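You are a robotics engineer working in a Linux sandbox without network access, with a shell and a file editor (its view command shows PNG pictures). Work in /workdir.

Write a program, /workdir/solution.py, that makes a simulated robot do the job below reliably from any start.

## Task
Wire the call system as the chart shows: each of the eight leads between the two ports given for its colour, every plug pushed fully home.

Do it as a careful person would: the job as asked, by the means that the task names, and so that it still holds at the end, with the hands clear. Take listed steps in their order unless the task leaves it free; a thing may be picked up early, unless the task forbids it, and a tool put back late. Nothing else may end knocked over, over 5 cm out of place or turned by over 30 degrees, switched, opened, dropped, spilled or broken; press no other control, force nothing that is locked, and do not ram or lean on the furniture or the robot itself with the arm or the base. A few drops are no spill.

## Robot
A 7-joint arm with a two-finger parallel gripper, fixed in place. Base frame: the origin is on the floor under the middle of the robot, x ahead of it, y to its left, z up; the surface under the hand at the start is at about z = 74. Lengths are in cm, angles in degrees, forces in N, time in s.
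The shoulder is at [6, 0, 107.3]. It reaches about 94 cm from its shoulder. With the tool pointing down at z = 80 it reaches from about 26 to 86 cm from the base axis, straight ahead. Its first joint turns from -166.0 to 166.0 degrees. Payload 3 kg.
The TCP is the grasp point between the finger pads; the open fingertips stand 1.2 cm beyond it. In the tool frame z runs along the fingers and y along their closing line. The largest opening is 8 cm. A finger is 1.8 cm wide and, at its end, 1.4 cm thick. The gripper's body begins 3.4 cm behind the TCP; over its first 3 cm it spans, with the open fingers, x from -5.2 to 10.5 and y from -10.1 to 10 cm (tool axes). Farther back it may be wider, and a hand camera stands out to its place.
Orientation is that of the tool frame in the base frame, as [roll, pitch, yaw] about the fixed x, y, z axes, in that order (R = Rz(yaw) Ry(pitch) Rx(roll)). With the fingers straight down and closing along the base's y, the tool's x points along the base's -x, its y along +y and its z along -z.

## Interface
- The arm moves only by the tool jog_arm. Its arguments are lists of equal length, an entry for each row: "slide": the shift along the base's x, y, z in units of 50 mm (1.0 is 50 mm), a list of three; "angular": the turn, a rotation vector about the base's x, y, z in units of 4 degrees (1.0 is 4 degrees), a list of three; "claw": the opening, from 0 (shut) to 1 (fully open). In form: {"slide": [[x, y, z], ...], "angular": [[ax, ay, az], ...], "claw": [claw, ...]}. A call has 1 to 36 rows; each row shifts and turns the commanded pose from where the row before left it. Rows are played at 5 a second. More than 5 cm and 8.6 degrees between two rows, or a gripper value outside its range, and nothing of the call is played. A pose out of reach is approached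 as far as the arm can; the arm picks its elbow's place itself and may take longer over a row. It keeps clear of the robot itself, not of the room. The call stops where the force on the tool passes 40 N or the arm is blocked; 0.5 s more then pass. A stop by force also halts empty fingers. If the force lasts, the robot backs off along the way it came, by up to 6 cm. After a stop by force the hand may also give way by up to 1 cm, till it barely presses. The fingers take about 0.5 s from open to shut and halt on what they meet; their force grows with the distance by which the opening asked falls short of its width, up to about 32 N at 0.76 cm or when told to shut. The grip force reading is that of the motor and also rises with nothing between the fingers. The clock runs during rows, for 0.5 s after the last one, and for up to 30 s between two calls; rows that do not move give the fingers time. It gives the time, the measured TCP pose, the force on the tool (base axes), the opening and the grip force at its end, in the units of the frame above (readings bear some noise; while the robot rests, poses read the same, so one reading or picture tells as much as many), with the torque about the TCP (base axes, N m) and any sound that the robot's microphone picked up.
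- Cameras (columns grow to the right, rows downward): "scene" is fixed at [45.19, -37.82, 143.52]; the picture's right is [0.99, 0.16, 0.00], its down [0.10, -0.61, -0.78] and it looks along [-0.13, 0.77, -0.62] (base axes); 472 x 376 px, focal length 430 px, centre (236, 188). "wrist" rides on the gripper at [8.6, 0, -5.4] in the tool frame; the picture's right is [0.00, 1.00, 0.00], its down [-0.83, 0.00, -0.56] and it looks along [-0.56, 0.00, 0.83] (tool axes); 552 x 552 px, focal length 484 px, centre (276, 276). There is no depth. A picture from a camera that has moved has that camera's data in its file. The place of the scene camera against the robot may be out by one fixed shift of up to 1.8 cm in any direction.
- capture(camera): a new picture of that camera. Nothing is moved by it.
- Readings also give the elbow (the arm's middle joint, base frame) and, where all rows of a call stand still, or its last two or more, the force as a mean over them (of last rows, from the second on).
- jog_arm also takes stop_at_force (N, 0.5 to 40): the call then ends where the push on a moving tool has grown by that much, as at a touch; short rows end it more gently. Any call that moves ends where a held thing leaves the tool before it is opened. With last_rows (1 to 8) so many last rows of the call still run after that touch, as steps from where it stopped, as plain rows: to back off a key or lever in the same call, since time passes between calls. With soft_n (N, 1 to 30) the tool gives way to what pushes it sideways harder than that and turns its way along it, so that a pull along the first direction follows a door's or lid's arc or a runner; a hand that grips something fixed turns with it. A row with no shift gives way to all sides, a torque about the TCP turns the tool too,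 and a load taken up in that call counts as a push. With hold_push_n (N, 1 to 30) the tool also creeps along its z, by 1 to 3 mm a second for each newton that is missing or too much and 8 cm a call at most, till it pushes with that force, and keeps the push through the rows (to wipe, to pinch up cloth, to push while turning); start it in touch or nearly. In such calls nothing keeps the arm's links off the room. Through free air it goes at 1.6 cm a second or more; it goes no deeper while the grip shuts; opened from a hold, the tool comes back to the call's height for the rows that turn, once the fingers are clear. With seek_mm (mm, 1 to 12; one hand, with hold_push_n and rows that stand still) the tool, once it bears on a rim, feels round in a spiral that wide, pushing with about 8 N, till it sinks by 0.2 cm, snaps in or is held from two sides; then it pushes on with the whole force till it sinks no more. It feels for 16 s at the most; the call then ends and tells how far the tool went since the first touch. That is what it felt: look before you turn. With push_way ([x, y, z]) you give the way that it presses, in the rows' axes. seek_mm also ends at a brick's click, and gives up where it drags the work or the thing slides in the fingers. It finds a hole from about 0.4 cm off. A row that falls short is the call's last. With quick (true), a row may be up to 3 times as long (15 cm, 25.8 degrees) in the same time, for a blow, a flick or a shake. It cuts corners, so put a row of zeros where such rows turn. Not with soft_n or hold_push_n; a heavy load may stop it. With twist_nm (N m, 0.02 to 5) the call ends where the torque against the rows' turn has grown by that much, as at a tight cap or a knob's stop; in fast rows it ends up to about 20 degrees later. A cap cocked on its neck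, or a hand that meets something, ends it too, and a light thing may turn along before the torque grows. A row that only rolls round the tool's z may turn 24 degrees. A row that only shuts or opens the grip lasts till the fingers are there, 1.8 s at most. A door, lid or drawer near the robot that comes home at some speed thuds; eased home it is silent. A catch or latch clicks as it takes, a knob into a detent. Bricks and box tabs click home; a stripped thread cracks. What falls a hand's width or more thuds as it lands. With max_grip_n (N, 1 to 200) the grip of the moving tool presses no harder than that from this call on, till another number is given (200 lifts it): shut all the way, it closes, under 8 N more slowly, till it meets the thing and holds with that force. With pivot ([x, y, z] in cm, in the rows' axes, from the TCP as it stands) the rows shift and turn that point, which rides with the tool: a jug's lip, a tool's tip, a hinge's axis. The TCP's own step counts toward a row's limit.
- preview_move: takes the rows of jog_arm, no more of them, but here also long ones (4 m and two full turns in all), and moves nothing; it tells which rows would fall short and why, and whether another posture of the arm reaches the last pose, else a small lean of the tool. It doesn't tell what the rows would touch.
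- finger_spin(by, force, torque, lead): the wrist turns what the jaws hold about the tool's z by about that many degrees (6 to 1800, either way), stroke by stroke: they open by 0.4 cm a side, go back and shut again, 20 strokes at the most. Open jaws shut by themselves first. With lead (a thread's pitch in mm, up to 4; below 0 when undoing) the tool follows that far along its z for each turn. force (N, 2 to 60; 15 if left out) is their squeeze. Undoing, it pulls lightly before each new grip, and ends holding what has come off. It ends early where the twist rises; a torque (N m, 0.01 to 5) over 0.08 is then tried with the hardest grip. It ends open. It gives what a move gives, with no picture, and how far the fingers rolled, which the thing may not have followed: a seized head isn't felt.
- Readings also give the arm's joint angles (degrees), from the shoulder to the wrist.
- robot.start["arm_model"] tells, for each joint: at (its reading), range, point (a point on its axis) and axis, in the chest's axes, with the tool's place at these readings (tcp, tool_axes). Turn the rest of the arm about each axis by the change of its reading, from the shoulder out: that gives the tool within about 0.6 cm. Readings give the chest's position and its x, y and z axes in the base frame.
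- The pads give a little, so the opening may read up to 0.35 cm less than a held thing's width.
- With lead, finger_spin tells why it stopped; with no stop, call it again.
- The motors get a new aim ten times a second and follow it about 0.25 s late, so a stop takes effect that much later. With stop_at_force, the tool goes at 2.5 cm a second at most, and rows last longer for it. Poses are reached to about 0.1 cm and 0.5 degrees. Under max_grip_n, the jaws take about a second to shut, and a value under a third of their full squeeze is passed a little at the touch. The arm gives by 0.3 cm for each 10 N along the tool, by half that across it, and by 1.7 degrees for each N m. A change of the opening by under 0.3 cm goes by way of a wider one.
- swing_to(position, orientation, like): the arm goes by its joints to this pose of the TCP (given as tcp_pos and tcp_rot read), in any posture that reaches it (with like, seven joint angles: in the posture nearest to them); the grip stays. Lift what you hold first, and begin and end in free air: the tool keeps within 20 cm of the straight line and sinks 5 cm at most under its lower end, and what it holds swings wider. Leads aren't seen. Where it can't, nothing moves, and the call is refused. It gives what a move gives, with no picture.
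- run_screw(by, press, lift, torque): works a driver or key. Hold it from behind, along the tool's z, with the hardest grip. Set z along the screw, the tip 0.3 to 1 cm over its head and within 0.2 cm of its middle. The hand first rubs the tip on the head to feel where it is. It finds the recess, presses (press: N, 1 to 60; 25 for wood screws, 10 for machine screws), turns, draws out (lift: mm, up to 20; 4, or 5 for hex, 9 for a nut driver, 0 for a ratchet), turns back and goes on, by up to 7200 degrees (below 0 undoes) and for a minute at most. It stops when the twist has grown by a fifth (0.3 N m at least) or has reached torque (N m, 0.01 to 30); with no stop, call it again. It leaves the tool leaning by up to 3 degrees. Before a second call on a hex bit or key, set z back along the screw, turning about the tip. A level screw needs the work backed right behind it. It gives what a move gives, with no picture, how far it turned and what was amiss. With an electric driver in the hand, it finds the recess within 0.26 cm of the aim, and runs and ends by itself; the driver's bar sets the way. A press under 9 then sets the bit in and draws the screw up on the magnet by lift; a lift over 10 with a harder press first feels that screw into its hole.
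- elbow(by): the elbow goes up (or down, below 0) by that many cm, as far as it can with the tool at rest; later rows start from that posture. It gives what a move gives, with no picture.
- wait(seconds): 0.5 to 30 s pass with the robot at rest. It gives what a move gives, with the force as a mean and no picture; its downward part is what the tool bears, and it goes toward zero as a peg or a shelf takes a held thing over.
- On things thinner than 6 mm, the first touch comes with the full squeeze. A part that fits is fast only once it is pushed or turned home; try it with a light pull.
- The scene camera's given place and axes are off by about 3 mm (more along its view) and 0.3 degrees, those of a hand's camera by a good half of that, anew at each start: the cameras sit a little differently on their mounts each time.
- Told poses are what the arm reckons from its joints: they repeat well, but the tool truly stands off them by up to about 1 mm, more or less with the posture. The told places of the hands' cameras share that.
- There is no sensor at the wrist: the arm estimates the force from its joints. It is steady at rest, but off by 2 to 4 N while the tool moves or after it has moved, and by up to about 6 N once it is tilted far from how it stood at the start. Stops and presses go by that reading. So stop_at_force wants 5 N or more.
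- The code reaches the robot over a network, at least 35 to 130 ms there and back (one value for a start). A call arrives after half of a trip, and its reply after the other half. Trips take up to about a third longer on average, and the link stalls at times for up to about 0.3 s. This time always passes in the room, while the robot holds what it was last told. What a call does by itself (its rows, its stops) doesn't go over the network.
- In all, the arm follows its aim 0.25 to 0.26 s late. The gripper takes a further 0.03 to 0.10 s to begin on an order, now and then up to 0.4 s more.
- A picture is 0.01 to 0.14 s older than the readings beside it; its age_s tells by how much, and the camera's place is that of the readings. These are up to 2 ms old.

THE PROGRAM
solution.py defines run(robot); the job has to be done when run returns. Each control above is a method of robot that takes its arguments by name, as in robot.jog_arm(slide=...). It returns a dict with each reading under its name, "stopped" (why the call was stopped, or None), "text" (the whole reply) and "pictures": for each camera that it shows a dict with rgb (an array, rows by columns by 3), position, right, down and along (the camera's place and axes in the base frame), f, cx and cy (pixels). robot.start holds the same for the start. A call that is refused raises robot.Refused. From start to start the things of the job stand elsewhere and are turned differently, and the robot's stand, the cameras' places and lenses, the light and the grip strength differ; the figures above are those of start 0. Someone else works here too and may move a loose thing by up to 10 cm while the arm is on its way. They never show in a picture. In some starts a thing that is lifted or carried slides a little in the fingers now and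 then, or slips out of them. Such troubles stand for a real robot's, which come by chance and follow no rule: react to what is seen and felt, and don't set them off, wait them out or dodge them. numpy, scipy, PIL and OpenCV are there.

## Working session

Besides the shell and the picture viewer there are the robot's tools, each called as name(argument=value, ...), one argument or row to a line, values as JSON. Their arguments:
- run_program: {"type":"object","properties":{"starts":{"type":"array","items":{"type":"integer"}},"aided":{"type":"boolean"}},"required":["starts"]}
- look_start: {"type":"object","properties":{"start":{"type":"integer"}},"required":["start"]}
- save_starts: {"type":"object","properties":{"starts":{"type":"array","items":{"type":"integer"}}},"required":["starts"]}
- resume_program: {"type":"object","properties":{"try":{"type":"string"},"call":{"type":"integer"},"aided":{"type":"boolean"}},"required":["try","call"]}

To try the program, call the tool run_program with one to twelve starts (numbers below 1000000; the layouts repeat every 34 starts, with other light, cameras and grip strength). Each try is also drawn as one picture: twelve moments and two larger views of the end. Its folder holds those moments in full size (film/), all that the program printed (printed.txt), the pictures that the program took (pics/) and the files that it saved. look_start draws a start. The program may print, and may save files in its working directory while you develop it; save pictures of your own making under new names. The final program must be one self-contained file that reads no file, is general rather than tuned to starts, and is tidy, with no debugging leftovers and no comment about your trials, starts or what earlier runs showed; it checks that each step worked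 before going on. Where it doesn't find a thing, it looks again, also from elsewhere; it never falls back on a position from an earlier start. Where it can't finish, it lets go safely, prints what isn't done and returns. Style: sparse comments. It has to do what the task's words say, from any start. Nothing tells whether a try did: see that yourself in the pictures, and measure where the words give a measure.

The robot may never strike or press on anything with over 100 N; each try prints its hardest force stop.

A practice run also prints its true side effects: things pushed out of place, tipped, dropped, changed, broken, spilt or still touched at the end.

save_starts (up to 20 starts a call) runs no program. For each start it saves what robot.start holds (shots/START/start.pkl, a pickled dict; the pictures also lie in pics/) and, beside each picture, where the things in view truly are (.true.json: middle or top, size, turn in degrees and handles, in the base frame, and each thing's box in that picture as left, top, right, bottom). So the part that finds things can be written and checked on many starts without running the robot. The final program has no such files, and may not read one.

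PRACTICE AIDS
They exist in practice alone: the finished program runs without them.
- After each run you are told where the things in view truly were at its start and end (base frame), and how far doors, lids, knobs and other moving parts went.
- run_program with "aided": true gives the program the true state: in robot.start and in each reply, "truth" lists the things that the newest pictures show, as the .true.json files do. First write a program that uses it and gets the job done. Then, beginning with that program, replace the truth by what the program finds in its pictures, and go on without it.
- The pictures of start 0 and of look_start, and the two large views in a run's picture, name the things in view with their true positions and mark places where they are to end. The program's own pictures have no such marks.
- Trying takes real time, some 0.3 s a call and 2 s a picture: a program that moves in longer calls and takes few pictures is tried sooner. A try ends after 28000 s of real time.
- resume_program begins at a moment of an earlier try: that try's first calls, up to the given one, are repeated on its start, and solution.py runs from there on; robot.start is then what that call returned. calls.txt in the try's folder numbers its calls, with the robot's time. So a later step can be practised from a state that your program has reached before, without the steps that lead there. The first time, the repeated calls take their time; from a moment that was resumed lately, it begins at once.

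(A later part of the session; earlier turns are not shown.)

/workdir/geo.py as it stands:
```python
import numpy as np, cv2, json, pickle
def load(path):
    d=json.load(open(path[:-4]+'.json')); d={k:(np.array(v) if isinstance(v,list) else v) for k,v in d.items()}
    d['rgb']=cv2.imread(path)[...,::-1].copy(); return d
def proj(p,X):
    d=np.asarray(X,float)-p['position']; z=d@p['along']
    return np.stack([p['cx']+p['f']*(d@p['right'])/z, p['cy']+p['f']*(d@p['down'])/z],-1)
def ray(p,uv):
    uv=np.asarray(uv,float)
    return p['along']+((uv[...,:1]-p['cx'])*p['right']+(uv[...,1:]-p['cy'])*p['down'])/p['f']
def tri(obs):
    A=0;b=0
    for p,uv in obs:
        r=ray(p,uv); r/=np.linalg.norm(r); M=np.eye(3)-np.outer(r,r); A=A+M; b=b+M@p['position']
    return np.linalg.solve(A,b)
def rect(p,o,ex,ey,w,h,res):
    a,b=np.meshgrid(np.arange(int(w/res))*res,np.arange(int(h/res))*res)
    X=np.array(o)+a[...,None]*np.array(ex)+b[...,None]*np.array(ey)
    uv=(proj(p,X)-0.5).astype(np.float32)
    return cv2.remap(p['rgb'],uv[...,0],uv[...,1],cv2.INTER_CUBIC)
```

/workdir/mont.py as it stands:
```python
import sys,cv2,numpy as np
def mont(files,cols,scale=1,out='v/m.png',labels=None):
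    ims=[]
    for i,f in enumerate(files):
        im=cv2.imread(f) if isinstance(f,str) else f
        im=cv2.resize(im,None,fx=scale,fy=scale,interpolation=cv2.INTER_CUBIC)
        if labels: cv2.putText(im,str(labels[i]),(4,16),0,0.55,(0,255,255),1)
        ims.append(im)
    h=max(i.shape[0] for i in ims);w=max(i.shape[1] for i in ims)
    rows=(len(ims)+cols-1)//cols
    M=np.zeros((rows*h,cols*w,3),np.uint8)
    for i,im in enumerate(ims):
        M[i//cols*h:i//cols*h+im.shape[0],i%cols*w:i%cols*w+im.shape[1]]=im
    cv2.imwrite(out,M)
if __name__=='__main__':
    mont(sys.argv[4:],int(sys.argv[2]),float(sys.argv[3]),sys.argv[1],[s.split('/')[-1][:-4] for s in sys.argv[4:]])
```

```bash
cd /workdir && cat src/p3_arm.py
```

```text
# ---------------------------------------------------------------- the arm and its hand

FLIP = np.diag([-1.0, 1.0, -1.0])
FINGERTIP, PAD, FINGER = 1.2, 0.9, 1.4
# A hand pose has its axes x ahead (away from the camera), y along the closing line and z up the fingers.
Pose = namedtuple('Pose', 'pos axes')


def angles(axes):
    """Yaw and lean of a hand."""
    return np.degrees([np.arctan2(axes[1, 0], axes[0, 0]), np.arcsin(axes[2, 0])])


def shifted(pose, shift=(0, 0, 0), back=0.0):
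    """The pose moved by a shift, and drawn back along its fingers."""
    return Pose(pose.pos + shift + back * pose.axes[:, 2], pose.axes)


class Arm:
    def __init__(self, robot):
        self.robot, self.reply, self.frame = robot, robot.start, BASE
        self.shoulder = np.array(robot.start['chest position']) + robot.start['arm_model']['point'][0]
        self.wrist_range = robot.start['arm_model']['range'][-1]
        self.gap, self.offsets, self.sounds = robot.start['finger_gap'], [], []
        self.take_stock()

    def told(self):
        return Pose(np.array(self.reply['tcp_pos'], float),
                    Rotation.from_euler('xyz', self.reply['tcp_rot'], degrees=True).as_matrix() @ FLIP)

    def take_stock(self):
        self.aim = self.told()

    def offset(self):
        """How far the TCP, as the hand camera's place gives it, stands off its reading."""
        return np.mean(self.offsets, 0) if self.offsets else np.zeros(3)

    def aim_in_frame(self):
        return self.pose(self.aim)

    def pose(self, told=None):
        pos, axes = told or self.told()
        return Pose(self.frame.from_base(pos + self.offset()), self.frame.axes.T @ axes)

    def reaches(self, pose, margin=1.5):
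        axes, pos = self.frame.axes @ pose.axes, self.frame.to_base(pose.pos) - self.shoulder
        flange = (pos + 21 * axes[:, 2]) @ axes
        twist = np.degrees(np.arctan2(flange[1], flange[0]))
        return (np.hypot(np.hypot(*flange[:2]) - 8.8, flange[2]) < 71.9 - margin and np.hypot(*pos[:2]) > 25
                and self.wrist_range[0] + 10 < twist < self.wrist_range[1] - 10 and abs(twist) < 135)

    def call(self, control, **arguments):
        reply = control(**arguments)
        self.sounds += [str(reply['heard'])] if reply.get('heard') else []
        return reply

    def jog(self, rows, **options):
        self.reply = self.call(self.robot.jog_arm, slide=[(r[:3] / 5).tolist() for r in rows],
                               angular=[(r[3:] / 4).tolist() for r in rows],
                               claw=[float(min(self.gap / 8, 1))] * len(rows), **options)
        log_move(self, options)  #DBG
        return not self.reply['stopped']

    def move(self, *poses, gap=None, step=3.5, rest=0, **options):
        """Goes through the poses at step cm a row. False if it was stopped on the way."""
        self.gap = self.gap if gap is None else gap
        rows = []
        for pose in poses:
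            pos, axes = self.frame.to_base(pose.pos) - self.offset(), self.frame.axes @ pose.axes
            change = np.r_[pos - self.aim.pos, Rotation.from_matrix(axes @ self.aim.axes.T).as_rotvec(degrees=True)]
            count = int(max(np.linalg.norm(change[:3]) / step, np.linalg.norm(change[3:]) / 7)) + 1
            rows += [change / count] * count
            self.aim = Pose(pos, axes)
        rows += [np.zeros(6)] * rest
        done = all(self.jog(rows[i:i + 36], **options) for i in range(0, len(rows), 36))
        if not done or rest > 1:
            self.take_stock()
        return done

    def heard(self, sound):
        return any(sound in text for text in self.sounds)

    def grip(self, gap):
        """Opens or shuts the fingers where they are, and gives the opening reached."""
        self.gap = gap
        self.jog([np.zeros(6)] * 2)
        return self.reply['finger_gap']

    def photo(self, settled=False):
        reply = self.call(self.robot.capture, camera='wrist')
        picture = reply['pictures']['wrist']
        if settled:
            pos, axes = self.told()
            self.offsets.append(np.array(picture['position']) - pos - axes @ FLIP @ CAMERA_AT)
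        log_photo(reply)  #DBG
        return picture


def underside(gap):
    """Points on the lower side of the hand: body, the box ahead of it, camera and fingers."""
    def patch(xs, ys, z):
        return [(x, y, z) for x in np.linspace(*xs, 3) for y in np.linspace(*ys, int((ys[1] - ys[0]) / 1.5) + 2)]

    outer = gap / 2 + FINGER
    return np.array(patch((-2.3, 2.3), (-10.2, 10.2), 3.4) + patch((2.3, 5.4), (-1.7, 1.7), 4.5)
                    + patch((-10.5, -2.3), (-2.5, 2.5), 4.7) + patch((-1, 1), (-outer, outer), -FINGERTIP)
                    + patch((-1.1, 1.1), (-outer - 1.3, outer + 1.3), 2.3))


def clears_rack(pose, gap, seated):
    """Whether the hand, there and on its way down, keeps off the units and the plugs in them."""
    points = pose.pos + underside(gap) @ pose.axes.T
    x, y, z = np.concatenate([points + back * pose.axes[:, 2] for back in (0, 2.5, 5)]).T
    boxes = [(-0.45, u0 - 1.2, u1 + 1.2, height + 0.3) for u0, u1, _, height in UNITS] + [(-1.3, -47, 47, 0.7)]
    boxes += [(-4.3, PORTS[name][1] - 1.5, PORTS[name][1] + 1.5, PORT_Z + 0.85) for name in seated]
    return not any(((x > front) & (y > y0) & (y < y1) & (z < top)).any() for front, y0, y1, top in boxes)


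def hindrance(pose, gap, balls, nose=0.0):
    """Roughly the length of cable in the way of a grip, or lying on the nose cm of plug ahead of it."""
    x, y, z = ((balls[:, :3] - pose.pos) @ pose.axes).T
    radius, y = balls[:, 3], abs(y)
    high = ramp(z + radius + FINGERTIP, 0.0, 0.25)
    level = high * ramp(PAD + radius - abs(x), -0.2, 0.1)
    outer = gap / 2 + FINGER + 0.7 * np.clip(z - 0.7, 0, 1.8)
    under = level * ramp(y + radius - gap / 2, -0.15, 0.1) * ramp(outer + radius - y, -0.15, 0.1)
    between = level * ramp(gap / 2 + 0.8 - y, 0, 0.8)
    lying = high * (x > PAD) * (x < nose) * (y < 0.7) * ramp(z, 1.5, 0.8)
    solid = np.where(balls[:, 4] == SOLID, 30, 12 * (radius > 0.33))
    return np.sum(np.maximum(0.6 * under, 2 * between) + solid * np.maximum(under, between) + 0.3 * lying) / 45


def lowest(axes):
    """How far the fingertips reach below the TCP."""
    return FINGERTIP * axes[2, 2] + PAD * abs(axes[2, 0])


Grip = namedtuple('Grip', 'cost pose gap lean')
Pinch = namedtuple('Pinch', 'cost pose gap heading behind')


def plan_grip(arm, plug, balls, leans, seated):
    """The best way to take a plug by its sides, so that the hand has one of the leans once the plug is level."""
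    kind = plug.kind
    balls = balls[np.linalg.norm(balls[:, :2] - plug.pos[:2], axis=1) < 5]
    roll = np.radians(plug.roll if kind.outline[1] else 0)
    width = max(kind.width * abs(np.cos(roll)) + kind.height * abs(np.sin(roll)) - 0.1, kind.width)
    best = Grip(np.inf, None, 0, 0)
    for lean, skew, along, high, room in product(leans, (0, 12, -12, 22, -22, 32, -32), (-0.35, 0.05, -0.75, -1.15),
                                                 (0.28, 0.52), (0.5, 0.28, 0.8)):
        cost = (0.012 * (lean - leans[0]) + (skew / 45) ** 2 + 0.5 * (along + 0.35) ** 2 + 0.4 * (high - 0.28)
                + 0.5 * abs(room - 0.5) + np.sin(roll) ** 2)
        tilt = lean + plug.pitch
        if cost >= best.cost or not -15 < tilt < 23:
            continue
        axes, middle = turn(plug.yaw + skew, tilt), plug.at(along)
        rise = max(middle[2] - kind.height / 2, 0) + high + lowest(axes) - middle[2]
        pose = Pose(middle + axes[:, 2] * rise / axes[2, 2], axes)
        slant = np.radians(abs(skew))
        gap = width / np.cos(slant) + 2 * PAD * np.tan(slant) + 2 * room
        cost += hindrance(pose, gap, balls, kind.length / 2 + kind.tip - along)
        if cost < best.cost and clears_rack(pose, gap, seated) and arm.reaches(pose, 1.0):
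            best = Grip(cost, pose, gap, lean)
    return best


def plan_pinch(arm, plug, line, seen, balls, seated):
    """The best way to pinch the plug's cable, whose middle line is given, to tow it."""
    apart = (balls[:, None, :3] - line) * [1, 1, 0.45]
    own = (balls[:, 4] == COLOURS.index(plug.colour)) & (np.linalg.norm(apart, axis=2).min(1) < 0.55)
    balls = np.r_[balls[~own], plug.shell(0)]
    best = Pinch(np.inf, None, 0, 0, 0)
    for i in range(len(line) - 2):
        if seen[:i + 3].mean() < 0.5 or seen[max(i - 1, 0):i + 2].min() < 0.3:
            continue
        near = balls[np.linalg.norm(balls[:, :2] - line[i, :2], axis=1) < 4.5]
        stretch = line[max(i - 2, 0):i + 3]
        heading = np.degrees(np.arctan2(*(stretch[0] - stretch[-1])[1::-1]))
        for flip, skew, tilt, room in product((0, 180), (0, 20, -20, 40, -40), (0, 9, 18), (0.5, 0.3)):
            cost = 0.025 * i + flip / 500 + (skew / 80) ** 2 + 0.012 * tilt + 0.5 - room + 0.5 * (1 - seen[i])
            if cost >= best.cost:
                continue
            axes = turn(heading + flip + skew, tilt)
            rise = max(line[i, 2] - 0.65, 0.02) + lowest(axes) - line[i, 2]
            pose = Pose(line[i] + axes[:, 2] * rise / axes[2, 2] + axes[:, 0] * tilt / 45, axes)
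            gap = 2 * (abs((stretch - pose.pos) @ axes[:, 1]).max() + 0.25 + room)
            cost += hindrance(pose, gap, near)
            if cost < best.cost and clears_rack(pose, gap, seated) and arm.reaches(pose, 1.0):
                best = Pinch(cost, pose, gap, heading, plug.kind.length / 2 + BOOT + i / 2)
    return best
```

```bash
cd /workdir && cat src/p4_job.py src/dev.py build.py
```

```text
# ---------------------------------------------------------------- the job

TRAVEL = 10.0
ORDER = ['orange', 'yellow', 'red', 'blue', 'purple', 'white', 'green', 'pink']


class Unfinished(Exception):
    pass


def seat(colour, port):
    return Plug(colour, [-kind_of(colour).length / 2, PORTS[port][1], PORT_Z, 0, 0, 0])


class Job:
    def __init__(self, robot):
        self.robot, self.arm = robot, Arm(robot)
        self.mount, self.table = np.zeros(6), np.ones(3)
        self.seated, self.last_seen, self.wide = {}, {}, []
        self.tries = dict.fromkeys(ORDER, 0)

    # -------- looking

    def stand(self, pos, yaw=0.0, tilt=0.0, camera=False):
        """The pose with the TCP, or else the camera, at pos; the hand leans back more where reach wants it."""
        for lean in np.arange(tilt, 31, 4):
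            axes = turn(yaw, lean)
            pose = Pose(np.array(pos, float) - camera * axes @ FLIP @ CAMERA_AT, axes)
            pose.pos[2] = max(pose.pos[2], TRAVEL - 0.5)
            if self.arm.reaches(pose):
                break
        return pose

    def photo_from(self, pose, rest=1, gap=8):
        self.arm.move(pose, gap=gap, rest=rest)
        return self.arm.photo(settled=rest > 1)

    def sight(self, picture):
        sight = Sight(picture, self.arm.frame, self.mount, self.table)
        sight.label = sight.without([seat(colour, port) for port, colour in self.seated.items()])
        return sight

    def nearest_first(self, ys):
        return sorted(ys, reverse=bool(self.arm.pose().pos[1] > 0))

    def overview(self, y, x=-17.0):
        return self.photo_from(self.stand([x, y, 23], tilt=-10))

    def survey(self):
        arm = self.arm
        pictures = [self.robot.start['pictures']['scene']]
        for attempt in range(4):
            if attempt:
                pictures = self.look_round()
            _, frame = find_rack(pictures)
            if frame is None:
                continue
            arm.frame = frame
            arm.move(Pose(np.r_[arm.pose().pos[:2], max(arm.pose().pos[2], 23)], arm.pose().axes))
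            wide = [self.overview(y) for y in self.nearest_first([-36, -12, 12, 36])]
            score, frame = find_rack(wide)
            log('rack', score)  #DBG
            if score > 1.8 and self.measure_rack(frame):
                sights = [self.sight(picture) for picture in wide]
                for colour in COLOURS:
                    self.last_seen[colour] = self.plugs_in(sights, colour)
                return
        raise Unfinished('the rack was not found')

    def look_round(self):
        self.arm.frame = BASE
        return [self.photo_from(Pose(turn(yaw) @ [45, 0, 0] + (TABLE + 34) * UP, turn(yaw)))
                for yaw in self.nearest_first(range(-75, 76, 30))]

    def measure_rack(self, frame):
        arm = self.arm
        arm.frame = frame
        stands = [(-8, y, 13, 0) for y in self.nearest_first([(u0 + u1) / 2 for u0, u1, _, _ in UNITS])]
        side = np.sign(stands[-1][1])
        stands += [(-7, side * 6, 12, -side * 28), (-7, -side * 3, 12, side * 28)]
        close = [self.photo_from(self.stand(s[:3], s[3]), rest=3) for s in stands]
        fingers = [self.photo_from(self.stand([x, y, TRAVEL]), gap=4.8) for x, y in ((-20, 3), (-22, -1), (-19, -4))]
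        gap, pads = arm.reply['finger_gap'], find_pads(fingers)
        for reach in (1.8, 0.4):
            sightings = [(p, found) for p in close for found in [find_ports(View(p, frame, self.mount), reach)] if found]
            if len({name for _, found in sightings for name in found}) < 10:
                return False
            frame, self.mount, misfit = calibrate(frame, sightings, pads, gap)
        arm.frame, self.table = frame, table_colour(close)
        log('calibrated', frame.origin, frame.yaw, self.mount, misfit, pads is not None, arm.offset())  #DBG
        event('rig', frame.origin, frame.yaw, self.mount, self.table)  #DBG
        return misfit < 2

    def open_ports(self, colour):
        return [port for port in CHART[colour] if port not in self.seated]

    def plugs_in(self, sights, colour):
        """The loose plugs of a colour that the sights show, left one first."""
        heights = [0.6, 1.5, 2.4] if len(sights) > 1 else [0.6]
        ys = [sight.pos[1] for sight in sights]
        plugs = find_plugs(sights, colour, (-36, -1), (min(ys) - 24, max(ys) + 24), heights)
        return sorted(plugs[:len(self.open_ports(colour))], key=lambda p: -p.pos[1])

    def find(self, colour):
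        """Looks where the lead was last seen, then along the whole table."""
        wanted, last = len(self.open_ports(colour)), self.last_seen[colour]
        y = np.clip(np.mean([p.pos[1] for p in last] or [PORTS[port][1] for port in CHART[colour]]), -42, 42)
        self.wide, plugs = [], []
        along = sorted(range(-44, 45, 22), key=lambda u: abs(u - y))
        for u, x in [(y, -17), (y - 10, -23), (y + 10, -21)] + [(u, -23) for u in along]:
            self.wide.append(self.sight(self.overview(np.clip(u, -44, 44), x)))
            plugs = self.plugs_in(self.wide, colour)
            if len(plugs) == wanted and min(p.quality for p in plugs) > 0.65 or plugs and len(self.wide) >= 3:
                break
        self.last_seen[colour] = plugs or last
        log('find', colour, len(self.wide), [(p.pose[:4], p.quality) for p in plugs])  #DBG
        return plugs

    def look_at(self, place):
        x, y, _ = place
        side = 1 if self.arm.pose().pos[1] > y else -1
        stands = [self.stand([x - 10, y + s * 6, 15], -s * 14, 0, True) for s in (side, -side)]
        stands.append(self.stand([x - 3.5, y, 16.5], 0, -8, True))
        return [self.sight(self.photo_from(pose)) for pose in stands]

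    def inspect(self, guess):
        """Looks at a plug from three sides. Gives its pose, or None, and the sights."""
        sights = self.look_at(guess.pos)
        plugs = plugs_round(sights, guess.colour, guess.pos, 4)
        if not plugs:
            log('not seen close')  #DBG
            return None, sights
        plug = max(plugs, key=lambda p: p.quality - 0.2 * np.linalg.norm(p.pos[:2] - guess.pos[:2]))
        log('inspect', plug.colour, plug.pose, plug.quality, truth_near(self, plug.colour, plug.pos))  #DBG
        event('inspect', plug.colour, plug.pose, plug.quality, list(self.seated.items()))  #DBG
        if plug.pos[2] < plug.kind.height / 2 + 0.15 and abs(plug.pitch) < 7:
            plug = Plug(plug.colour, [*plug.pos[:2], plug.kind.height / 2, plug.yaw, 0, plug.roll], plug.quality)
        return plug, sights

    def obstacles(self, sights, plug, middle):
        """All that lies round a place, but for this plug, as balls."""
        balls = clutter(sights, middle, [plug])
        thick = balls[(balls[:, 3] > 0.33) & (np.linalg.norm(balls[:, :2] - middle[:2], axis=1) < 6), 4]
        others = [p for i, colour in enumerate(COLOURS) if np.sum(thick == i) > 60 and self.open_ports(colour)
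                  for p in plugs_round(sights, colour, middle, 7) if np.linalg.norm(p.pos - plug.pos) > 0.9]
        balls = clutter(sights, middle, [plug] + [p for p in others if p.quality > 0.6]) if others else balls
        return np.concatenate([balls] + [p.shell() for p in others]
                              + [seat(colour, port).shell(2.6) for port, colour in self.seated.items()])

    def free_spot(self, colour, axes, behind, height):
        """The hand's pose that leaves a plug, held so far behind its middle, in the open."""
        start = self.arm.pose().pos
        x, y = np.meshgrid(np.arange(-34, 0, 0.25), np.arange(-50, 50, 0.25), indexing='ij')
        weights = np.r_[np.where(np.array(COLOURS) == colour, 0.6, 1), 0, np.nan].astype(np.float32)
        layers = [s.sample(weights[s.label], np.stack([x, y, 0 * x + 0.5], -1), np.nan) for s in self.wide]
        busy = blur(np.nan_to_num(np.fmax.reduce(layers), nan=0.25), 7)
        cost = 15 * busy + 5 * np.roll(busy, round(4 * behind), 0) + 0.03 * abs(y - start[1]) + 0.03 * abs(x + 12)
        cost[(x < behind - 28) | (x > -8)] = np.inf
        anchors = [seat(colour, port).at(-2.6) for port in CHART[colour] if port in self.seated]
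        for i in np.argsort(cost[::4, ::4], axis=None):
            pose = Pose(np.array([x[::4, ::4].flat[i] - behind, y[::4, ::4].flat[i], height]), axes)
            if all(np.linalg.norm(pose.pos - a) + behind < CABLE - 6 for a in anchors) and self.arm.reaches(pose, 3):
                log('spot', pose.pos + [behind, 0, 0], cost[::4, ::4].flat[i])  #DBG
                return pose
        return Pose(np.r_[start[:2], height], axes)

    # -------- handling

    def leans(self, port):
        """Leans of the hand with which it can reach into this port."""
        at = np.array([-1.2, PORTS[port][1], PORT_Z + 1])
        least = next((lean for lean in range(6, 25, 2) if self.arm.reaches(Pose(at, turn(0, lean)), 1.2)), 24)
        return [least, least + 7, least + 14]

    def let_go(self, gap):
        arm = self.arm
        arm.grip(gap)
        clear = shifted(arm.pose(), back=4.5)
        arm.move(clear, shifted(clear, max(TRAVEL - clear.pos[2], 0) * UP), step=2)

    def take(self, pose, gap, least, most):
        """Comes down to a pose and shuts the fingers. True if what they hold is as thick as expected."""
        arm = self.arm
        above = shifted(pose, back=4.5)
        arm.move(shifted(above, max(TRAVEL - above.pos[2], 0) * UP), above, gap=gap, rest=2)
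        if arm.move(shifted(pose, back=3), step=1.5):
            arm.move(pose, step=0.4, rest=1, stop_at_force=12)
        off = arm.pose().pos - pose.pos
        held = arm.grip(0) if np.linalg.norm(off) < 0.3 else -1
        log('take', held, off, arm.reply['contact_force'])  #DBG
        if not least < held < most:
            self.let_go(gap)
        return least < held < most

    def lay_down(self, colour, axes, behind, height, gap):
        """Lowers what is held while drawing it back, so that the plug comes to lie facing the rack."""
        end = self.free_spot(colour, axes, behind, height)
        drop = min(behind + 4, 11)
        self.arm.move(shifted(end, [min(drop, behind + 1.5), 0, drop]), shifted(end, [min(behind, 3), 0, 2]), step=1.5)
        self.arm.photo()  #DBG
        self.arm.move(end, step=0.6, stop_at_force=10)
        self.let_go(gap)
        return end.pos + [behind, 0, 0]

    def tow(self, plug, sights, limit):
        """Draws a plug into the open by its cable. Gives its new place, or None."""
        middle = trace(sights, plug, 3.5)[0][-1]
        sights = sights + self.look_at(middle)
        line, seen = trace(sights, plug, 8.5)
        pinch = plan_pinch(self.arm, plug, line, seen, self.obstacles(sights, plug, middle), self.seated)
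        log_pinch(plug, pinch, line, seen)  #DBG
        if pinch.cost > limit or not self.take(pinch.pose, pinch.gap, 0.08, 0.75):
            return None
        pose, (yaw, tilt) = self.arm.pose(), angles(pinch.pose.axes)
        away = -turn(pinch.heading)[:, 0] - [1, 0, 0]
        self.arm.move(shifted(pose, 1.2 * away + 2.5 * UP), shifted(pose, 2.2 * away + min(pinch.behind + 4, 11) * UP), step=1.2)
        self.arm.photo()  #DBG
        log('lifted', self.arm.reply['finger_gap'], self.arm.reply['contact_force'])  #DBG
        axes = turn(np.clip(wrap(yaw - pinch.heading), -80, 80), tilt)
        return self.lay_down(plug.colour, axes, pinch.behind, lowest(axes) + 0.5, 2.0)

    def push_home(self, home, kind):
        """With the tip before its port, feels for the hole and pushes till the plug snaps in."""
        arm = self.arm
        arm.sounds.clear()
        arm.jog([np.zeros(6)] * 4, hold_push_n=16, seek_mm=4, push_way=arm.frame.axes[:, 0].tolist())
        arm.take_stock()
        went = arm.reply.get('the tool went since the first touch')
        log('insert', arm.heard('snap'), home.pos - arm.pose().pos, went, (arm.reply['stopped'] or '')[18:50])  #DBG
        for _ in range(2):
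            if not arm.heard('snap') and home.pos[0] - arm.pose().pos[0] < kind.tip - 0.1:
                arm.move(shifted(arm.aim_in_frame(), [0.5, 0, 0]), step=0.25, rest=1)
                log('  push', arm.heard('snap'), home.pos - arm.pose().pos, arm.reply['contact_force'])  #DBG
        arm.take_stock()
        return arm.heard('snap')

    def plug_in(self, plug, grip, port):
        """Takes a plug to its port. If it doesn't go in, gives the place where it was left."""
        arm, kind = self.arm, plug.kind
        if not self.take(grip.pose, grip.gap, kind.width - 0.17, kind.width + 0.1):
            return plug.pos
        # The fingers turn the plug into line and centre it.
        pos, axes = arm.pose()
        x, _, z = (plug.pos - pos) @ axes
        held = Plug(plug.colour, [x, 0, z, 0, -grip.lean, 0])
        axes = turn(0, grip.lean)
        home = Pose(seat(plug.colour, port).pos - axes @ held.pos, axes)
        height = min(5.5 + 0.25 * abs(home.pos[1] - pos[1]), 12)
        lifted = shifted(arm.pose(), height * UP - 1.5 * plug.axes[:, 0])
        across = Pose(np.array([min(lifted.pos[0], -8), home.pos[1], max(lifted.pos[2], 8)]), axes)
        arm.move(lifted, across, step=2, rest=1)
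        arm.photo()  #DBG
        log_held(self, held)  #DBG
        arm.move(shifted(home, [-4.5, 0, 3.5]), shifted(home, [-kind.tip - 1.5, 0, 1]), step=2, rest=2)
        arm.photo()
        log_held(self, held)  #DBG
        if abs(arm.reply['finger_gap'] - kind.width) > 0.25:
            log('lost')  #DBG
            self.let_go(grip.gap)
            return arm.pose().pos
        arm.move(shifted(home, [-kind.tip - 0.8, 0, 0]), shifted(home, [-kind.tip - 0.5, 0, 0]), step=1, rest=1)
        if self.push_home(home, kind):
            self.seated[port] = plug.colour
            log('SEATED', port, len(self.seated))  #DBG
            self.let_go(kind.width + 1.1)
            return None
        clear = shifted(arm.pose(), [-kind.tip - 1.5, 0, 0])
        arm.move(clear, shifted(clear, [-2, 0, 3.5]), step=0.8)
        arm.photo()  #DBG
        log_held(self, held)  #DBG
        return self.lay_down(plug.colour, axes, 0.5, home.pos[2] - PORT_Z + kind.height / 2 + 0.4, kind.width + 1.1)

    def advance(self, colour):
        """Tries to seat one more plug of this lead, or else to get one into the open."""
        limit = 0.7 + 0.25 * self.tries[colour]
        self.tries[colour] += 1
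        plugs, ports = self.find(colour), self.open_ports(colour)
        if len(plugs) == 1:
            ports = [min(ports, key=lambda port: abs(PORTS[port][1] - plugs[0].pos[1]))]
        # The plug that opens the loop goes first, so that the other is not dragged to the rack.
        pairs = sorted(zip(plugs, ports, (1, -1)), key=lambda p: p[2] * (p[0].pos[1] - PORTS[p[1]][1]))
        blocked = []
        for guess, port, _ in pairs:
            plug, sights = self.inspect(guess)
            if plug is None:
                continue
            grip = plan_grip(self.arm, plug, self.obstacles(sights, plug, plug.pos), self.leans(port), self.seated)
            log_grip(plug, grip)  #DBG
            if grip.cost < limit:
                place = self.plug_in(plug, grip, port)
                if place is None:
                    self.tries[colour] = 0
                return self.note(guess, place)
            blocked.append((guess, plug, sights))
        for guess, plug, sights in blocked:
            place = self.tow(plug, sights, limit + 0.3)
            if place is not None:
                return self.note(guess, place)

    def note(self, plug, place):
        """Remembers where a plug has gone; no place means into its port."""
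        others = [p for p in self.last_seen[plug.colour] if p is not plug]
        self.last_seen[plug.colour] = others + ([] if place is None else [Plug(plug.colour, [*place, 0, 0, 0])])

    def check_seats(self):
        for y in self.nearest_first([(u0 + u1) / 2 for u0, u1, _, _ in UNITS]):
            sight = Sight(self.photo_from(self.stand([-8, y, 21], 0, -10, True)), self.arm.frame, self.mount, self.table)
            for port, colour in self.seated.items():
                if abs(PORTS[port][1] - y) < 9 and any(u0 < y < u1 and u0 < PORTS[port][1] < u1 for u0, u1, _, _ in UNITS):
                    plug = fit_plug([sight], seat(colour, port), np.array([1, 0.1, 0.01, 1, 1, 2]))
                    log('seat', port, plug.pos - seat(colour, port).pos, plug.quality)  #DBG

    def work(self):
        self.survey()
        while waiting := [c for c in ORDER if self.open_ports(c) and self.tries[c] < 6]:
            self.advance(min(waiting, key=lambda c: self.tries[c] // 3))
        self.check_seats()
        for y in self.nearest_first([-30, 0, 30]):  #DBG
            self.overview(y)  #DBG


def run(robot):
    job = Job(robot)
    try:
        job.work()
    except Unfinished as trouble:
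        print('Stopped:', trouble)
    missing = [f'{colour} plug in {port}' for colour in CHART for port in job.open_ports(colour)]
    print('Not done: ' + ', '.join(missing) if missing else 'All eight leads are plugged in.')


import pickle, traceback, time
EVENTS, STATE = [], dict(photos=0, time=0, truth=[])
def fmt(x):
    if isinstance(x, np.ndarray): return '[' + ' '.join('%.2f' % v for v in x.ravel()) + ']'
    if isinstance(x, (float, np.floating)): return '%.2f' % x
    if isinstance(x, (list, tuple)): return '(' + ' '.join(map(fmt, x)) + ')'
    return str(x)
def log(*a):
    with open('log.txt', 'a') as f: f.write('%.0f #%d ' % (STATE['time'], STATE['photos'] - 1) + ' '.join(map(fmt, a)) + '\n')
def event(name, *a):
    EVENTS.append((name, STATE['photos'] - 1, a)); pickle.dump(EVENTS, open('events.pkl', 'wb'))
def log_move(arm, options):
    r = arm.reply; STATE['time'] = r['time']
    if (r['stopped'] and 'seek_mm' not in options) or (r.get('heard') and 'snap' not in str(r['heard'])):
        log('  !move', arm.pose().pos, r.get('heard'), r['contact_force'], r['stopped'])
def log_photo(reply):
    STATE['photos'] += 1; STATE['truth'] = reply.get('truth', [])
    if reply.get('heard'): log('  !heard', reply['heard'])
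def truths(job, colour):
    fr = job.arm.frame
    return [(fr.from_base(t['centre']), wrap(t['yaw'] + 90 - fr.yaw), t['tilt']) for t in STATE['truth'] if t['name'].startswith(colour + ' plug')]
def truth_near(job, colour, pos):
    t = truths(job, colour)
    return ('truth', min(t, key=lambda t: np.linalg.norm(t[0] - pos))) if t else ''
def log_held(job, held):
    pos, axes = job.arm.pose(); t = truth_near(job, held.colour, pos)
    log('held', held.pose, job.arm.reply['finger_gap'], *(['true in hand', (t[1][0] - pos) @ axes, t[1][1:]] if t else []))
    event('held', held.colour, held.pose, pos, axes, t)
def log_pinch(plug, p, line, seen):
    event('pinch', plug.colour, plug.pose, line, seen, tuple(p.pose) if p.pose else None, p.gap)
    log('pinch', p.cost, *([p.pose.pos, angles(p.pose.axes), 'gap', p.gap, 'head', p.heading, 'behind', p.behind] if p.pose else [seen]))
def log_grip(plug, grip):
    if grip.pose is None: log('grip none'); return
    log('grip', grip.cost, 'rel', (grip.pose.pos - plug.pos) @ plug.axes, 'skew', wrap(np.degrees(np.arctan2(grip.pose.axes[1, 0], grip.pose.axes[0, 0])) - plug.yaw), 'gap', grip.gap, 'lean', grip.lean)
    event('grip', grip.cost, grip.pose.pos, grip.pose.axes, grip.gap)
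_run = run
def run(robot):
    try: _run(robot)
    except Exception:
        log(traceback.format_exc()); print(traceback.format_exc()[-200:])
import sys,glob,re
dev = len(sys.argv)<2 or sys.argv[1]!='final'
out = sys.argv[2] if len(sys.argv)>2 else 'solution.py'
txt=''.join(open(f).read() for f in sorted(glob.glob('/workdir/src/p*.py')))
if dev: txt+=open('/workdir/src/dev.py').read()
else: txt=''.join(l for l in txt.splitlines(True) if '#DBG' not in l).rstrip()+'\n'
open('/workdir/'+out,'w').write(txt)
```

View /workdir/start0/pics/000_scene.png

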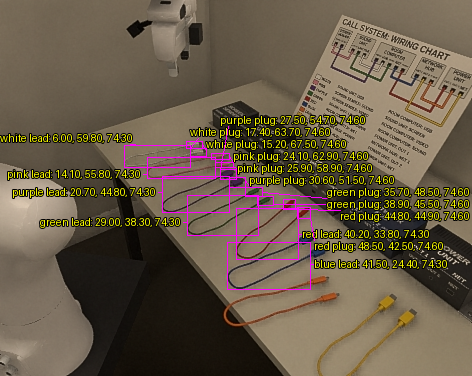

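```bash
cd /workdir && ls && ls runs && ls runs/014_start1 && cat sl.py lr.py vg.py seq.py
```

```text
ba.py
ba2.py
build.py
cal.pkl
coarse.py
geo.py
keep_dev.py
lib0.py
lr.py
mont.py
obs.pkl
obs2.pkl
pics
plugs.pkl
ports.py
rough.pkl
runs
seq.py
shots
sl.py
sol.py
solution.py
src
src_v1
start0
t1.py
t10.py
t11.py
t12.py
t13.py
t14.py
t15.py
t2.py
t3.py
t4.py
t5.py
t6.py
t7.py
t8.py
t9.py
v
vg.py
002_start1
004_start1
005_start1
006_start1
007_start3
008_start1
011_start1
011_start10
011_start11
011_start13
011_start15
011_start21
011_start22
011_start25
011_start29
011_start8
012_start1
012_start11
012_start15
013_start1
014_start1
014_start11
014_start21
014_start29
014_start3
014_start8
015_start29
calls.txt
events.pkl
film
film.png
log.txt
pics
printed.txt
solution.py
# short log: hides the smooth plugs
import sys,re,glob
for d in sys.argv[1:]:
  for f in sorted(glob.glob('runs/'+d+'/log.txt')):
    L=open(f).read().splitlines(); print('==',f)
    blocks=[];cur=[]
    for l in L:
        if ' find ' in l and cur: blocks.append(cur); cur=[]
        cur.append(l)
    blocks.append(cur)
    for b in blocks:
        t='\n'.join(b)
        smooth='SEATED' in t and '!' not in t and 'push' not in t and t.count('inspect')==1
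        if smooth: print(b[0].split(' (')[0],'ok',re.search('SEATED (.*)',t).group(1)); continue
        for l in b:
            if ' seat ' in l or ' rack ' in l or 'calibrated' in l: continue
            l=re.sub(r'; the commanded pose is now the measured one|stopped in row \d+: ','',l); l=re.sub(r'(\d\.\d)\d',r'\1',l) if ' held ' not in l and ' take ' not in l and 'insert' not in l else l
            print('   ',l[:170])
import glob,pickle,sys,numpy as np,cv2
from geo import load
from mont import mont
class Run:
    def __init__(s,d):
        s.d=d if d.startswith('runs') else glob.glob('runs/'+d)[0]
        s.fs=sorted(glob.glob(s.d+'/pics/*wrist.png'),key=lambda f:int(f.split('/')[-1].split('_')[0]))[1:]
        s.ev=pickle.load(open(s.d+'/events.pkl','rb'))
    def pic(s,i): return load(s.fs[i])
    def img(s,i,g=1.4): return (cv2.imread(s.fs[i])*g).clip(0,255).astype(np.uint8)
    def sight(s,i):
        import sol
        o,yaw,m,tb=[e for e in s.ev if e[0]=='rig'][-1][2]
        return sol.Sight(s.pic(i),sol.Frame(o[0],o[1],yaw,o[2]),m,tb)
if __name__=='__main__':
    ims=[];lab=[]
    for a in sys.argv[3:]:
        d,idx=a.split(':'); r=Run(d)
        for i in idx.split(','): ims.append(r.img(int(i))); lab.append(r.d.split('start')[1]+'#'+i)
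    mont(ims,int(sys.argv[1]),float(sys.argv[2]),'v/a.png',lab)
import sys; from sol import *; from lr import *
PAL=[(255,255,255),(180,130,255),(200,0,150),(0,200,0),(0,0,255),(255,100,0),(0,140,255),(0,255,255),(128,128,128)]
class J(Job):
    def __init__(s,seated): s.seated=dict(seated)
class A:
    def reaches(s,*a): return True
def panel(r,i,reach=6.5,replan=False):
    pin=[e for e in r.ev if e[0]=='pinch' and e[1]==i]
    if pin: e=min([e for e in r.ev if e[0]=='inspect' and e[1]<i],key=lambda e:np.linalg.norm(e[2][1][:2]-pin[0][2][1][:2])+0.01*(i-e[1]))
    else: e=[e for e in r.ev if e[0]=='inspect' and e[1]==i][0]
    colour,pose,q,seated=e[2]; j=e[1]
    S=[r.sight(k) for k in sorted({j-2,j-1,j,i-2,i-1,i})]
    for s in S: s.label=s.without([seat(c,port) for port,c in seated])
    plug=Plug(colour,pose); mid=trace(S[:3],plug,3.5)[0][-1] if pin else plug.pos
    B=J(seated).obstacles(S,plug,mid); k=552/(2*reach)
    top=np.zeros((552,552,3),np.uint8); px=lambda p:(int(276+(p[1]-mid[1])*k),int(276+(p[0]-mid[0])*k))
    for b in B[np.argsort(B[:,2])]: cv2.circle(top,px(b),max(1,int(b[3]*k*0.5)),[int(c*(0.3+0.7*min(b[2]/3,1))) if b[4]>=0 else 200 for c in PAL[int(b[4])]],-1)
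    im=r.img(i); s=S[-1]
    for part in plug.outlines():
        cv2.polylines(top,[cv2.convexHull(np.array([px(p) for p in part]))],True,(255,255,0))
        cv2.polylines(im,[cv2.convexHull(s.project(part).round().astype(np.int32))],True,(255,255,0))
    G=[(g[2][1],g[2][2],g[2][3]) for g in r.ev if g[0]=='grip' and g[1]==i]
    if pin:
        _,_,line,seen,ps,gap=pin[0][2]; G=[(*ps,gap)] if ps else []
        for p,v in zip(line,seen):
            c=(0,255,0) if v>0.6 else (0,255,255) if v>0 else (0,0,255)
            cv2.circle(top,px(p),2,c,-1); cv2.circle(im,tuple(s.project(p).round().astype(int)),2,c,-1)
    if replan:
        g=plan_grip(A(),plug,B,[6,13,20],dict(seated)); G=[(*g.pose,g.gap)] if g.pose else []
        line,seen=trace(S,plug,9); p=plan_pinch(A(),plug,line,seen,B,dict(seated)); G+=[(*p.pose,p.gap)] if p.pose else []
        print(i,g.cost,p.cost)
    for pos,axes,gap in G:
        for sd in (1,-1):
            c=pos+box_corners((-.9,.9),(sd*gap/2,sd*(gap/2+1.4)),(-1.2,))@axes.T
            cv2.polylines(top,[cv2.convexHull(np.array([px(p) for p in c]))],True,(255,255,255))
            cv2.polylines(im,[cv2.convexHull(s.project(c).round().astype(np.int32))],True,(255,255,255))
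    return [im,top]
if __name__=='__main__':
    ims=[];lab=[]
    for a in sys.argv[3:]:
        d,idx=a.split(':'); r=Run(d)
        for i in idx.split(','): ims+=panel(r,int(i.rstrip('r')),replan=i[-1]=='r'); lab+=[r.d.split('start')[1]+'#'+i,'']
    mont(ims,int(sys.argv[1]),float(sys.argv[2]),'v/a.png',lab)
import sys,re; from sol import *; from lr import *
def tops(d,lo=0,hi=999):
    r=Run(d); ims=[];lab=[]
    for l in open(r.d+'/log.txt'):
        m=re.match(r'\d+ #(\d+) find (\w+)',l)
        if m and lo<=int(m.group(1))<=hi:
            i=int(m.group(1)); o,yaw,mt,tb=[e for e in r.ev if e[0]=='rig'][-1][2]; v=View(r.pic(i),Frame(o[0],o[1],yaw,o[2]),mt)
            ims.append(r.img(i)[:470]); lab.append('#%d %s y%.0f'%(i,m.group(2),v.pos[1]))
    return ims,lab
ims=[];lab=[]
for a in sys.argv[3:]:
    d,*rg=a.split(':'); i,l=tops(d,*map(int,rg)); ims+=i; lab+=l
mont(ims,int(sys.argv[1]),float(sys.argv[2]),'v/a.png',lab)
```

```bash
cd /workdir && cat mont.py && ls shots/3 shots/3/pics && python3 -c "
import cv2,glob,numpy as np
from mont import mont
ims=[];lab=[]
for s in [2,5,7,9,12,14,16,19,23,27,30,33]:
    f=glob.glob('shots/%d/pics/*scene.png'%s)[0]
    ims.append(cv2.imread(f));lab.append(str(s))
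mont(ims,4,0.9,'v/a.png',lab)
"
```

```text
import sys,cv2,numpy as np
def mont(files,cols,scale=1,out='v/m.png',labels=None):
    ims=[]
    for i,f in enumerate(files):
        im=cv2.imread(f) if isinstance(f,str) else f
        im=cv2.resize(im,None,fx=scale,fy=scale,interpolation=cv2.INTER_CUBIC)
        if labels: cv2.putText(im,str(labels[i]),(4,16),0,0.55,(0,255,255),1)
        ims.append(im)
    h=max(i.shape[0] for i in ims);w=max(i.shape[1] for i in ims)
    rows=(len(ims)+cols-1)//cols
    M=np.zeros((rows*h,cols*w,3),np.uint8)
    for i,im in enumerate(ims):
        M[i//cols*h:i//cols*h+im.shape[0],i%cols*w:i%cols*w+im.shape[1]]=im
    cv2.imwrite(out,M)
if __name__=='__main__':
    mont(sys.argv[4:],int(sys.argv[2]),float(sys.argv[3]),sys.argv[1],[s.split('/')[-1][:-4] for s in sys.argv[4:]])
shots/3:
pics
start.pkl

shots/3/pics:
000_scene.json
000_scene.png
000_scene.true.json
000_wrist.json
000_wrist.png
000_wrist.true.json
```

View /workdir/v/a.png

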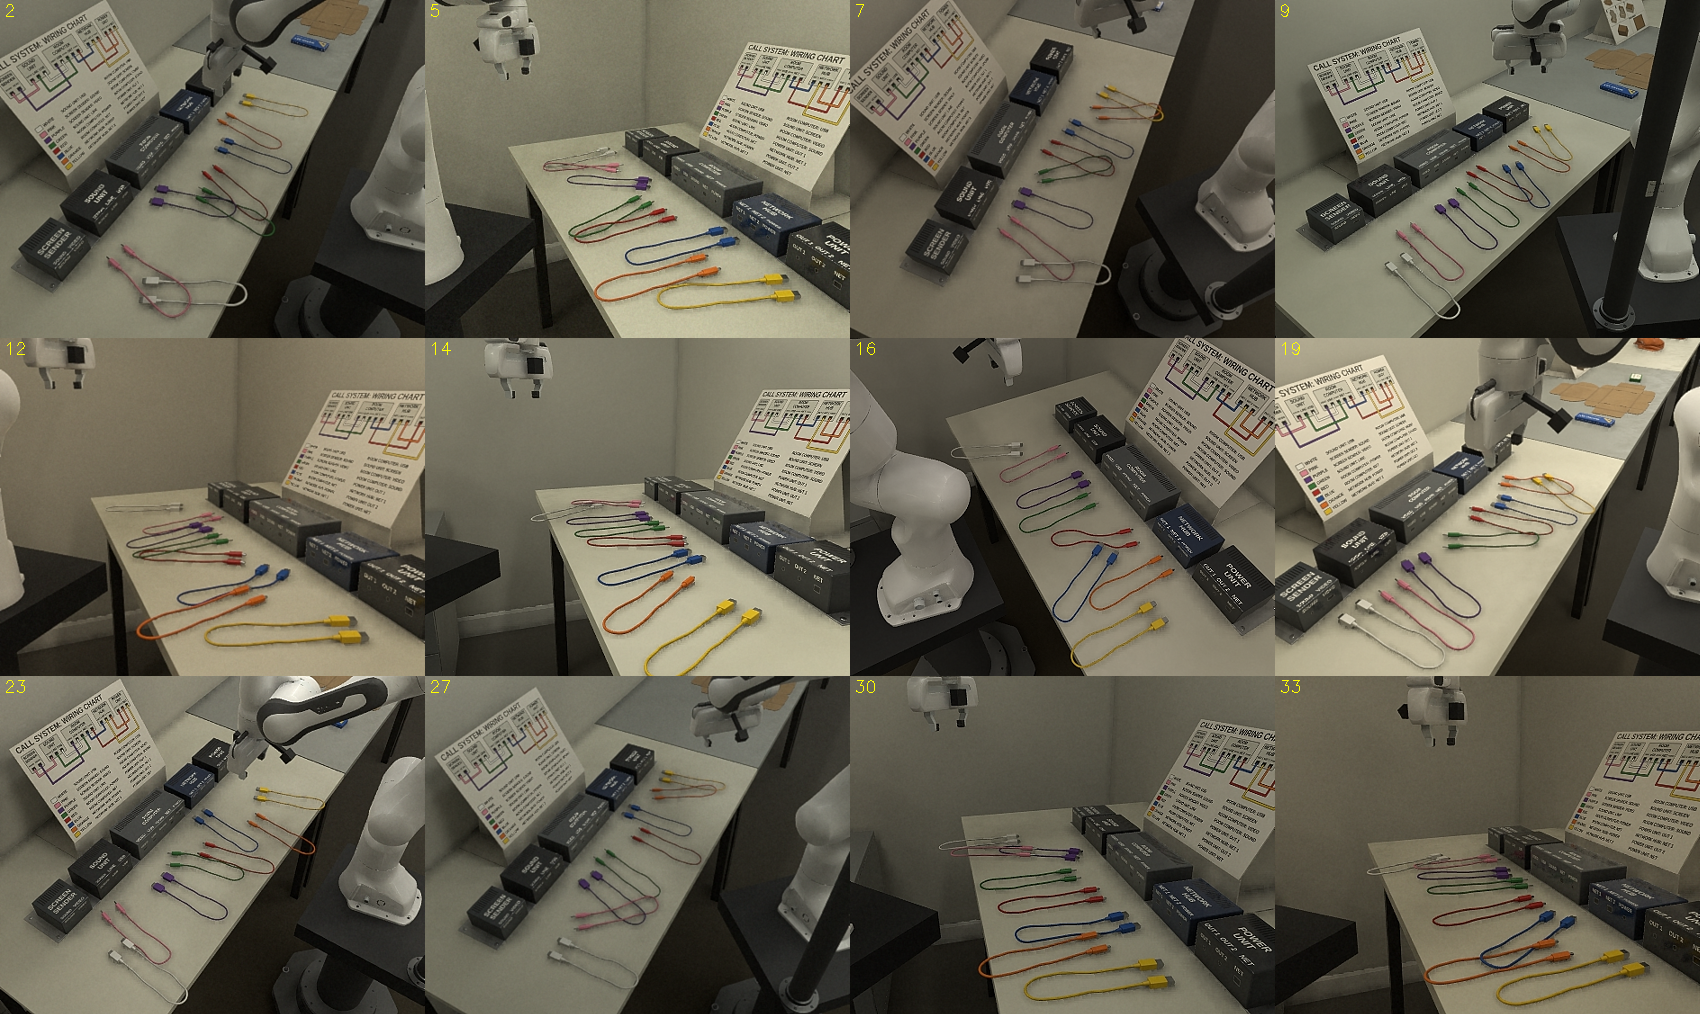

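```bash
cd /workdir && for s in 1 3 8 11 21 29; do echo "== $s"; grep ' seat ' runs/014_start$s/log.txt | sed -E 's/^[0-9]+ #[0-9]+ seat //' | awk '{printf "%s | ", $0} END {print ""}' | sed -E 's/ -?0\.0[0-9] -?0\.0[0-9]\]/]/g'; done; tail -5 runs/014_start21/calls.txt; grep -n "elbow" runs/015_start29/calls.txt | head -3
```

```text
== 1
sender SOUND [-0.12] 0.65 | sender VIDEO [0.16] 0.78 | sound USB [-0.03] 0.75 | sound SCREEN [-0.15] 0.66 | computer POWER [-0.06 -0.15 -0.00] 0.69 | computer NET [0.04] 0.76 | computer VIDEO [0.04 0.12 0.00] 0.01 | computer USB [-0.13] 0.62 | hub POWER [-0.03] 0.67 | hub NET 2 [0.06] 0.76 | hub NET 1 [0.11] 0.76 | power OUT 2 [-0.01] 0.69 | power NET [0.04] 0.76 | power OUT 1 [0.07] 0.68 | 
== 3
sender VIDEO [0.12] 0.77 | sender SOUND [-0.32] 0.63 | sound USB [0.34] 0.69 | sound LINE [0.01] 0.64 | sound SCREEN [-0.20] 0.62 | computer POWER [0.09] 0.66 | computer NET [0.14] 0.72 | computer VIDEO [0.11] 0.76 | computer SOUND [0.02] 0.64 | computer USB [0.08] 0.71 | hub POWER [0.06] 0.64 | hub NET 2 [-0.04] 0.70 | power OUT 2 [-0.11] 0.64 | power NET [0.14] 0.72 | power OUT 1 [0.11] 0.65 | 
== 8
power OUT 2 [-0.26] 0.65 | power NET [0.07] 0.74 | power OUT 1 [0.02 0.14 0.00] 0.67 | hub POWER [0.01] 0.67 | hub NET 1 [0.11] 0.74 | computer POWER [0.09] 0.67 | computer NET [0.12] 0.73 | computer VIDEO [0.09] 0.78 | computer USB [-0.01] 0.73 | computer SOUND [0.01] 0.68 | sound USB [0.26] 0.68 | sound LINE [0.02] 0.68 | sound SCREEN [-0.18] 0.66 | sender VIDEO [0.14] 0.90 | sender SOUND [0.05] 0.85 | 
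== 11
sender VIDEO [0.09] 0.75 | sender SOUND [2.02] 0.00 | sound USB [0.28] 0.69 | sound LINE [0.02] 0.66 | sound SCREEN [-0.30] 0.66 | computer POWER [0.11] 0.65 | computer NET [0.14] 0.71 | computer VIDEO [0.12] 0.77 | computer SOUND [0.01] 0.66 | computer USB [-0.12] 0.74 | hub POWER [-0.00] 0.66 | hub NET 2 [0.02] 0.70 | hub NET 1 [0.13] 0.74 | power OUT 2 [-0.24] 0.65 | power NET [0.09] 0.71 | power OUT 1 [0.08] 0.67 | 
== 21
power OUT 2 [-0.25] 0.63 | power OUT 1 [0.07] 0.66 | hub POWER [0.02] 0.64 | hub NET 2 [0.06] 0.69 | hub NET 1 [0.14] 0.73 | computer POWER [-0.00] 0.68 | computer VIDEO [0.14] 0.76 | computer USB [-0.01] 0.72 | computer SOUND [0.02] 0.62 | computer NET [0.17] 0.72 | sound USB [0.31] 0.67 | sound LINE [-0.01] 0.65 | sound SCREEN [-0.15] 0.63 | sender VIDEO [0.00] 0.00 | sender SOUND [0.00] 0.00 | 
== 29
sound USB [0.00] 0.00 | sound LINE [0.00] 0.00 | computer POWER [0.00] 0.00 | computer NET [0.00] 0.00 | computer USB [0.00] 0.00 | computer SOUND [0.00] 0.00 | hub POWER [0.00] 0.00 | hub NET 2 [0.00] 0.00 | hub NET 1 [0.00] 0.00 | power OUT 2 [0.00] 0.00 | power NET [0.00] 0.00 | power OUT 1 [0.00] 0.00 | 
622 905.4 s capture
623 908.0 s jog_arm
624 908.1 s capture
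625 910.7 s jog_arm
626 910.8 s capture
32:32 61.7 s elbow
53:53 99.3 s elbow
56:56 105.3 s elbow
```

```bash
cd /workdir && tail -25 runs/015_start29/solution.py; cat runs/015_start29/printed.txt | cut -c1-400 | tail -20; grep -n SEATED runs/014_start3/log.txt | head -3; sed -n 55,80p runs/014_start3/calls.txt | tr '\n' ';'
```

```text
    event('grip', grip.cost, grip.pose.pos, grip.pose.axes, grip.gap)
_run = run
def run(robot):
    try: _run(robot)
    except Exception:
        log(traceback.format_exc()); print(traceback.format_exc()[-200:])

def run(robot):
    job = Job(robot); arm = job.arm
    _, arm.frame = find_rack([robot.start['pictures']['scene']])
    def show(tag):
        r = arm.reply; log(tag, np.round(r['joint angles']).astype(int).tolist(), np.array(r['elbow']), r['time'])
    arm.move(Pose(np.r_[arm.pose().pos[:2], 23], arm.pose().axes)); show('start')
    for k, y in enumerate([-30, -20, -36, 0, 15, 30, 12, 35, 10, 30]):
        x = -12
        arm.move(job.stand([-17, y, 23], tilt=-10))
        for pose in [job.stand([x - 10, y + s * 6, 15], -s * 14, 0, True) for s in (1, -1)] + [job.stand([x - 3.5, y, 16.5], 0, -8, True)]:
            arm.move(pose)
        arm.move(Pose(np.array([x, y, 6.]), turn(25, 6)), Pose(np.array([-6, y + 5, 9.]), turn(0, 6)), rest=2); show('loop %d' % y)
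        if k in (5, 9):
            arm.reply = robot.elbow(by=20); show('elbow'); log(arm.reply['text'][:60], arm.reply['stopped'], arm.told().pos - arm.aim.pos)
    arm.move(Pose(np.array([-5, 40, 20.]), turn(0, 0)), Pose(np.array([-5, 62, 20.]), turn(0, 0))); show('far'); log(arm.reply['text'][:900], list(arm.reply))
    arm.move(Pose(np.array([-5, 30, 20.]), turn(0, 0))); show('back'); log(arm.pose().pos, arm.reply['text'][:200])
    arm.reply = robot.elbow(by=20); show('elbow')
    arm.reply = robot.elbow(by=20); show('elbow')
10:84 #19 SEATED power OUT 2 1
18:114 #25 SEATED hub POWER 2
28:152 #34 SEATED power NET 3
55 92.9 s capture;56 94.4 s jog_arm;57 94.5 s capture;58 99.6 s jog_arm;59 100.3 s jog_arm;60 103.0 s jog_arm;61 104.1 s jog_arm;62 106.6 s jog_arm;63 106.6 s capture;64 108.8 s jog_arm;65 108.9 s capture;66 110.2 s jog_arm;67 114.2 s jog_arm;68 115.3 s jog_arm;69 116.7 s jog_arm;70 118.9 s jog_arm;71 118.9 s capture;72 121.2 s jog_arm;73 121.2 s capture;74 123.1 s jog_arm;75 123.2 s capture;76 124.7 s jog_arm;77 124.8 s capture;78 128.8 s jog_arm;79 128.9 s capture;80 130.8 s jog_arm;
```

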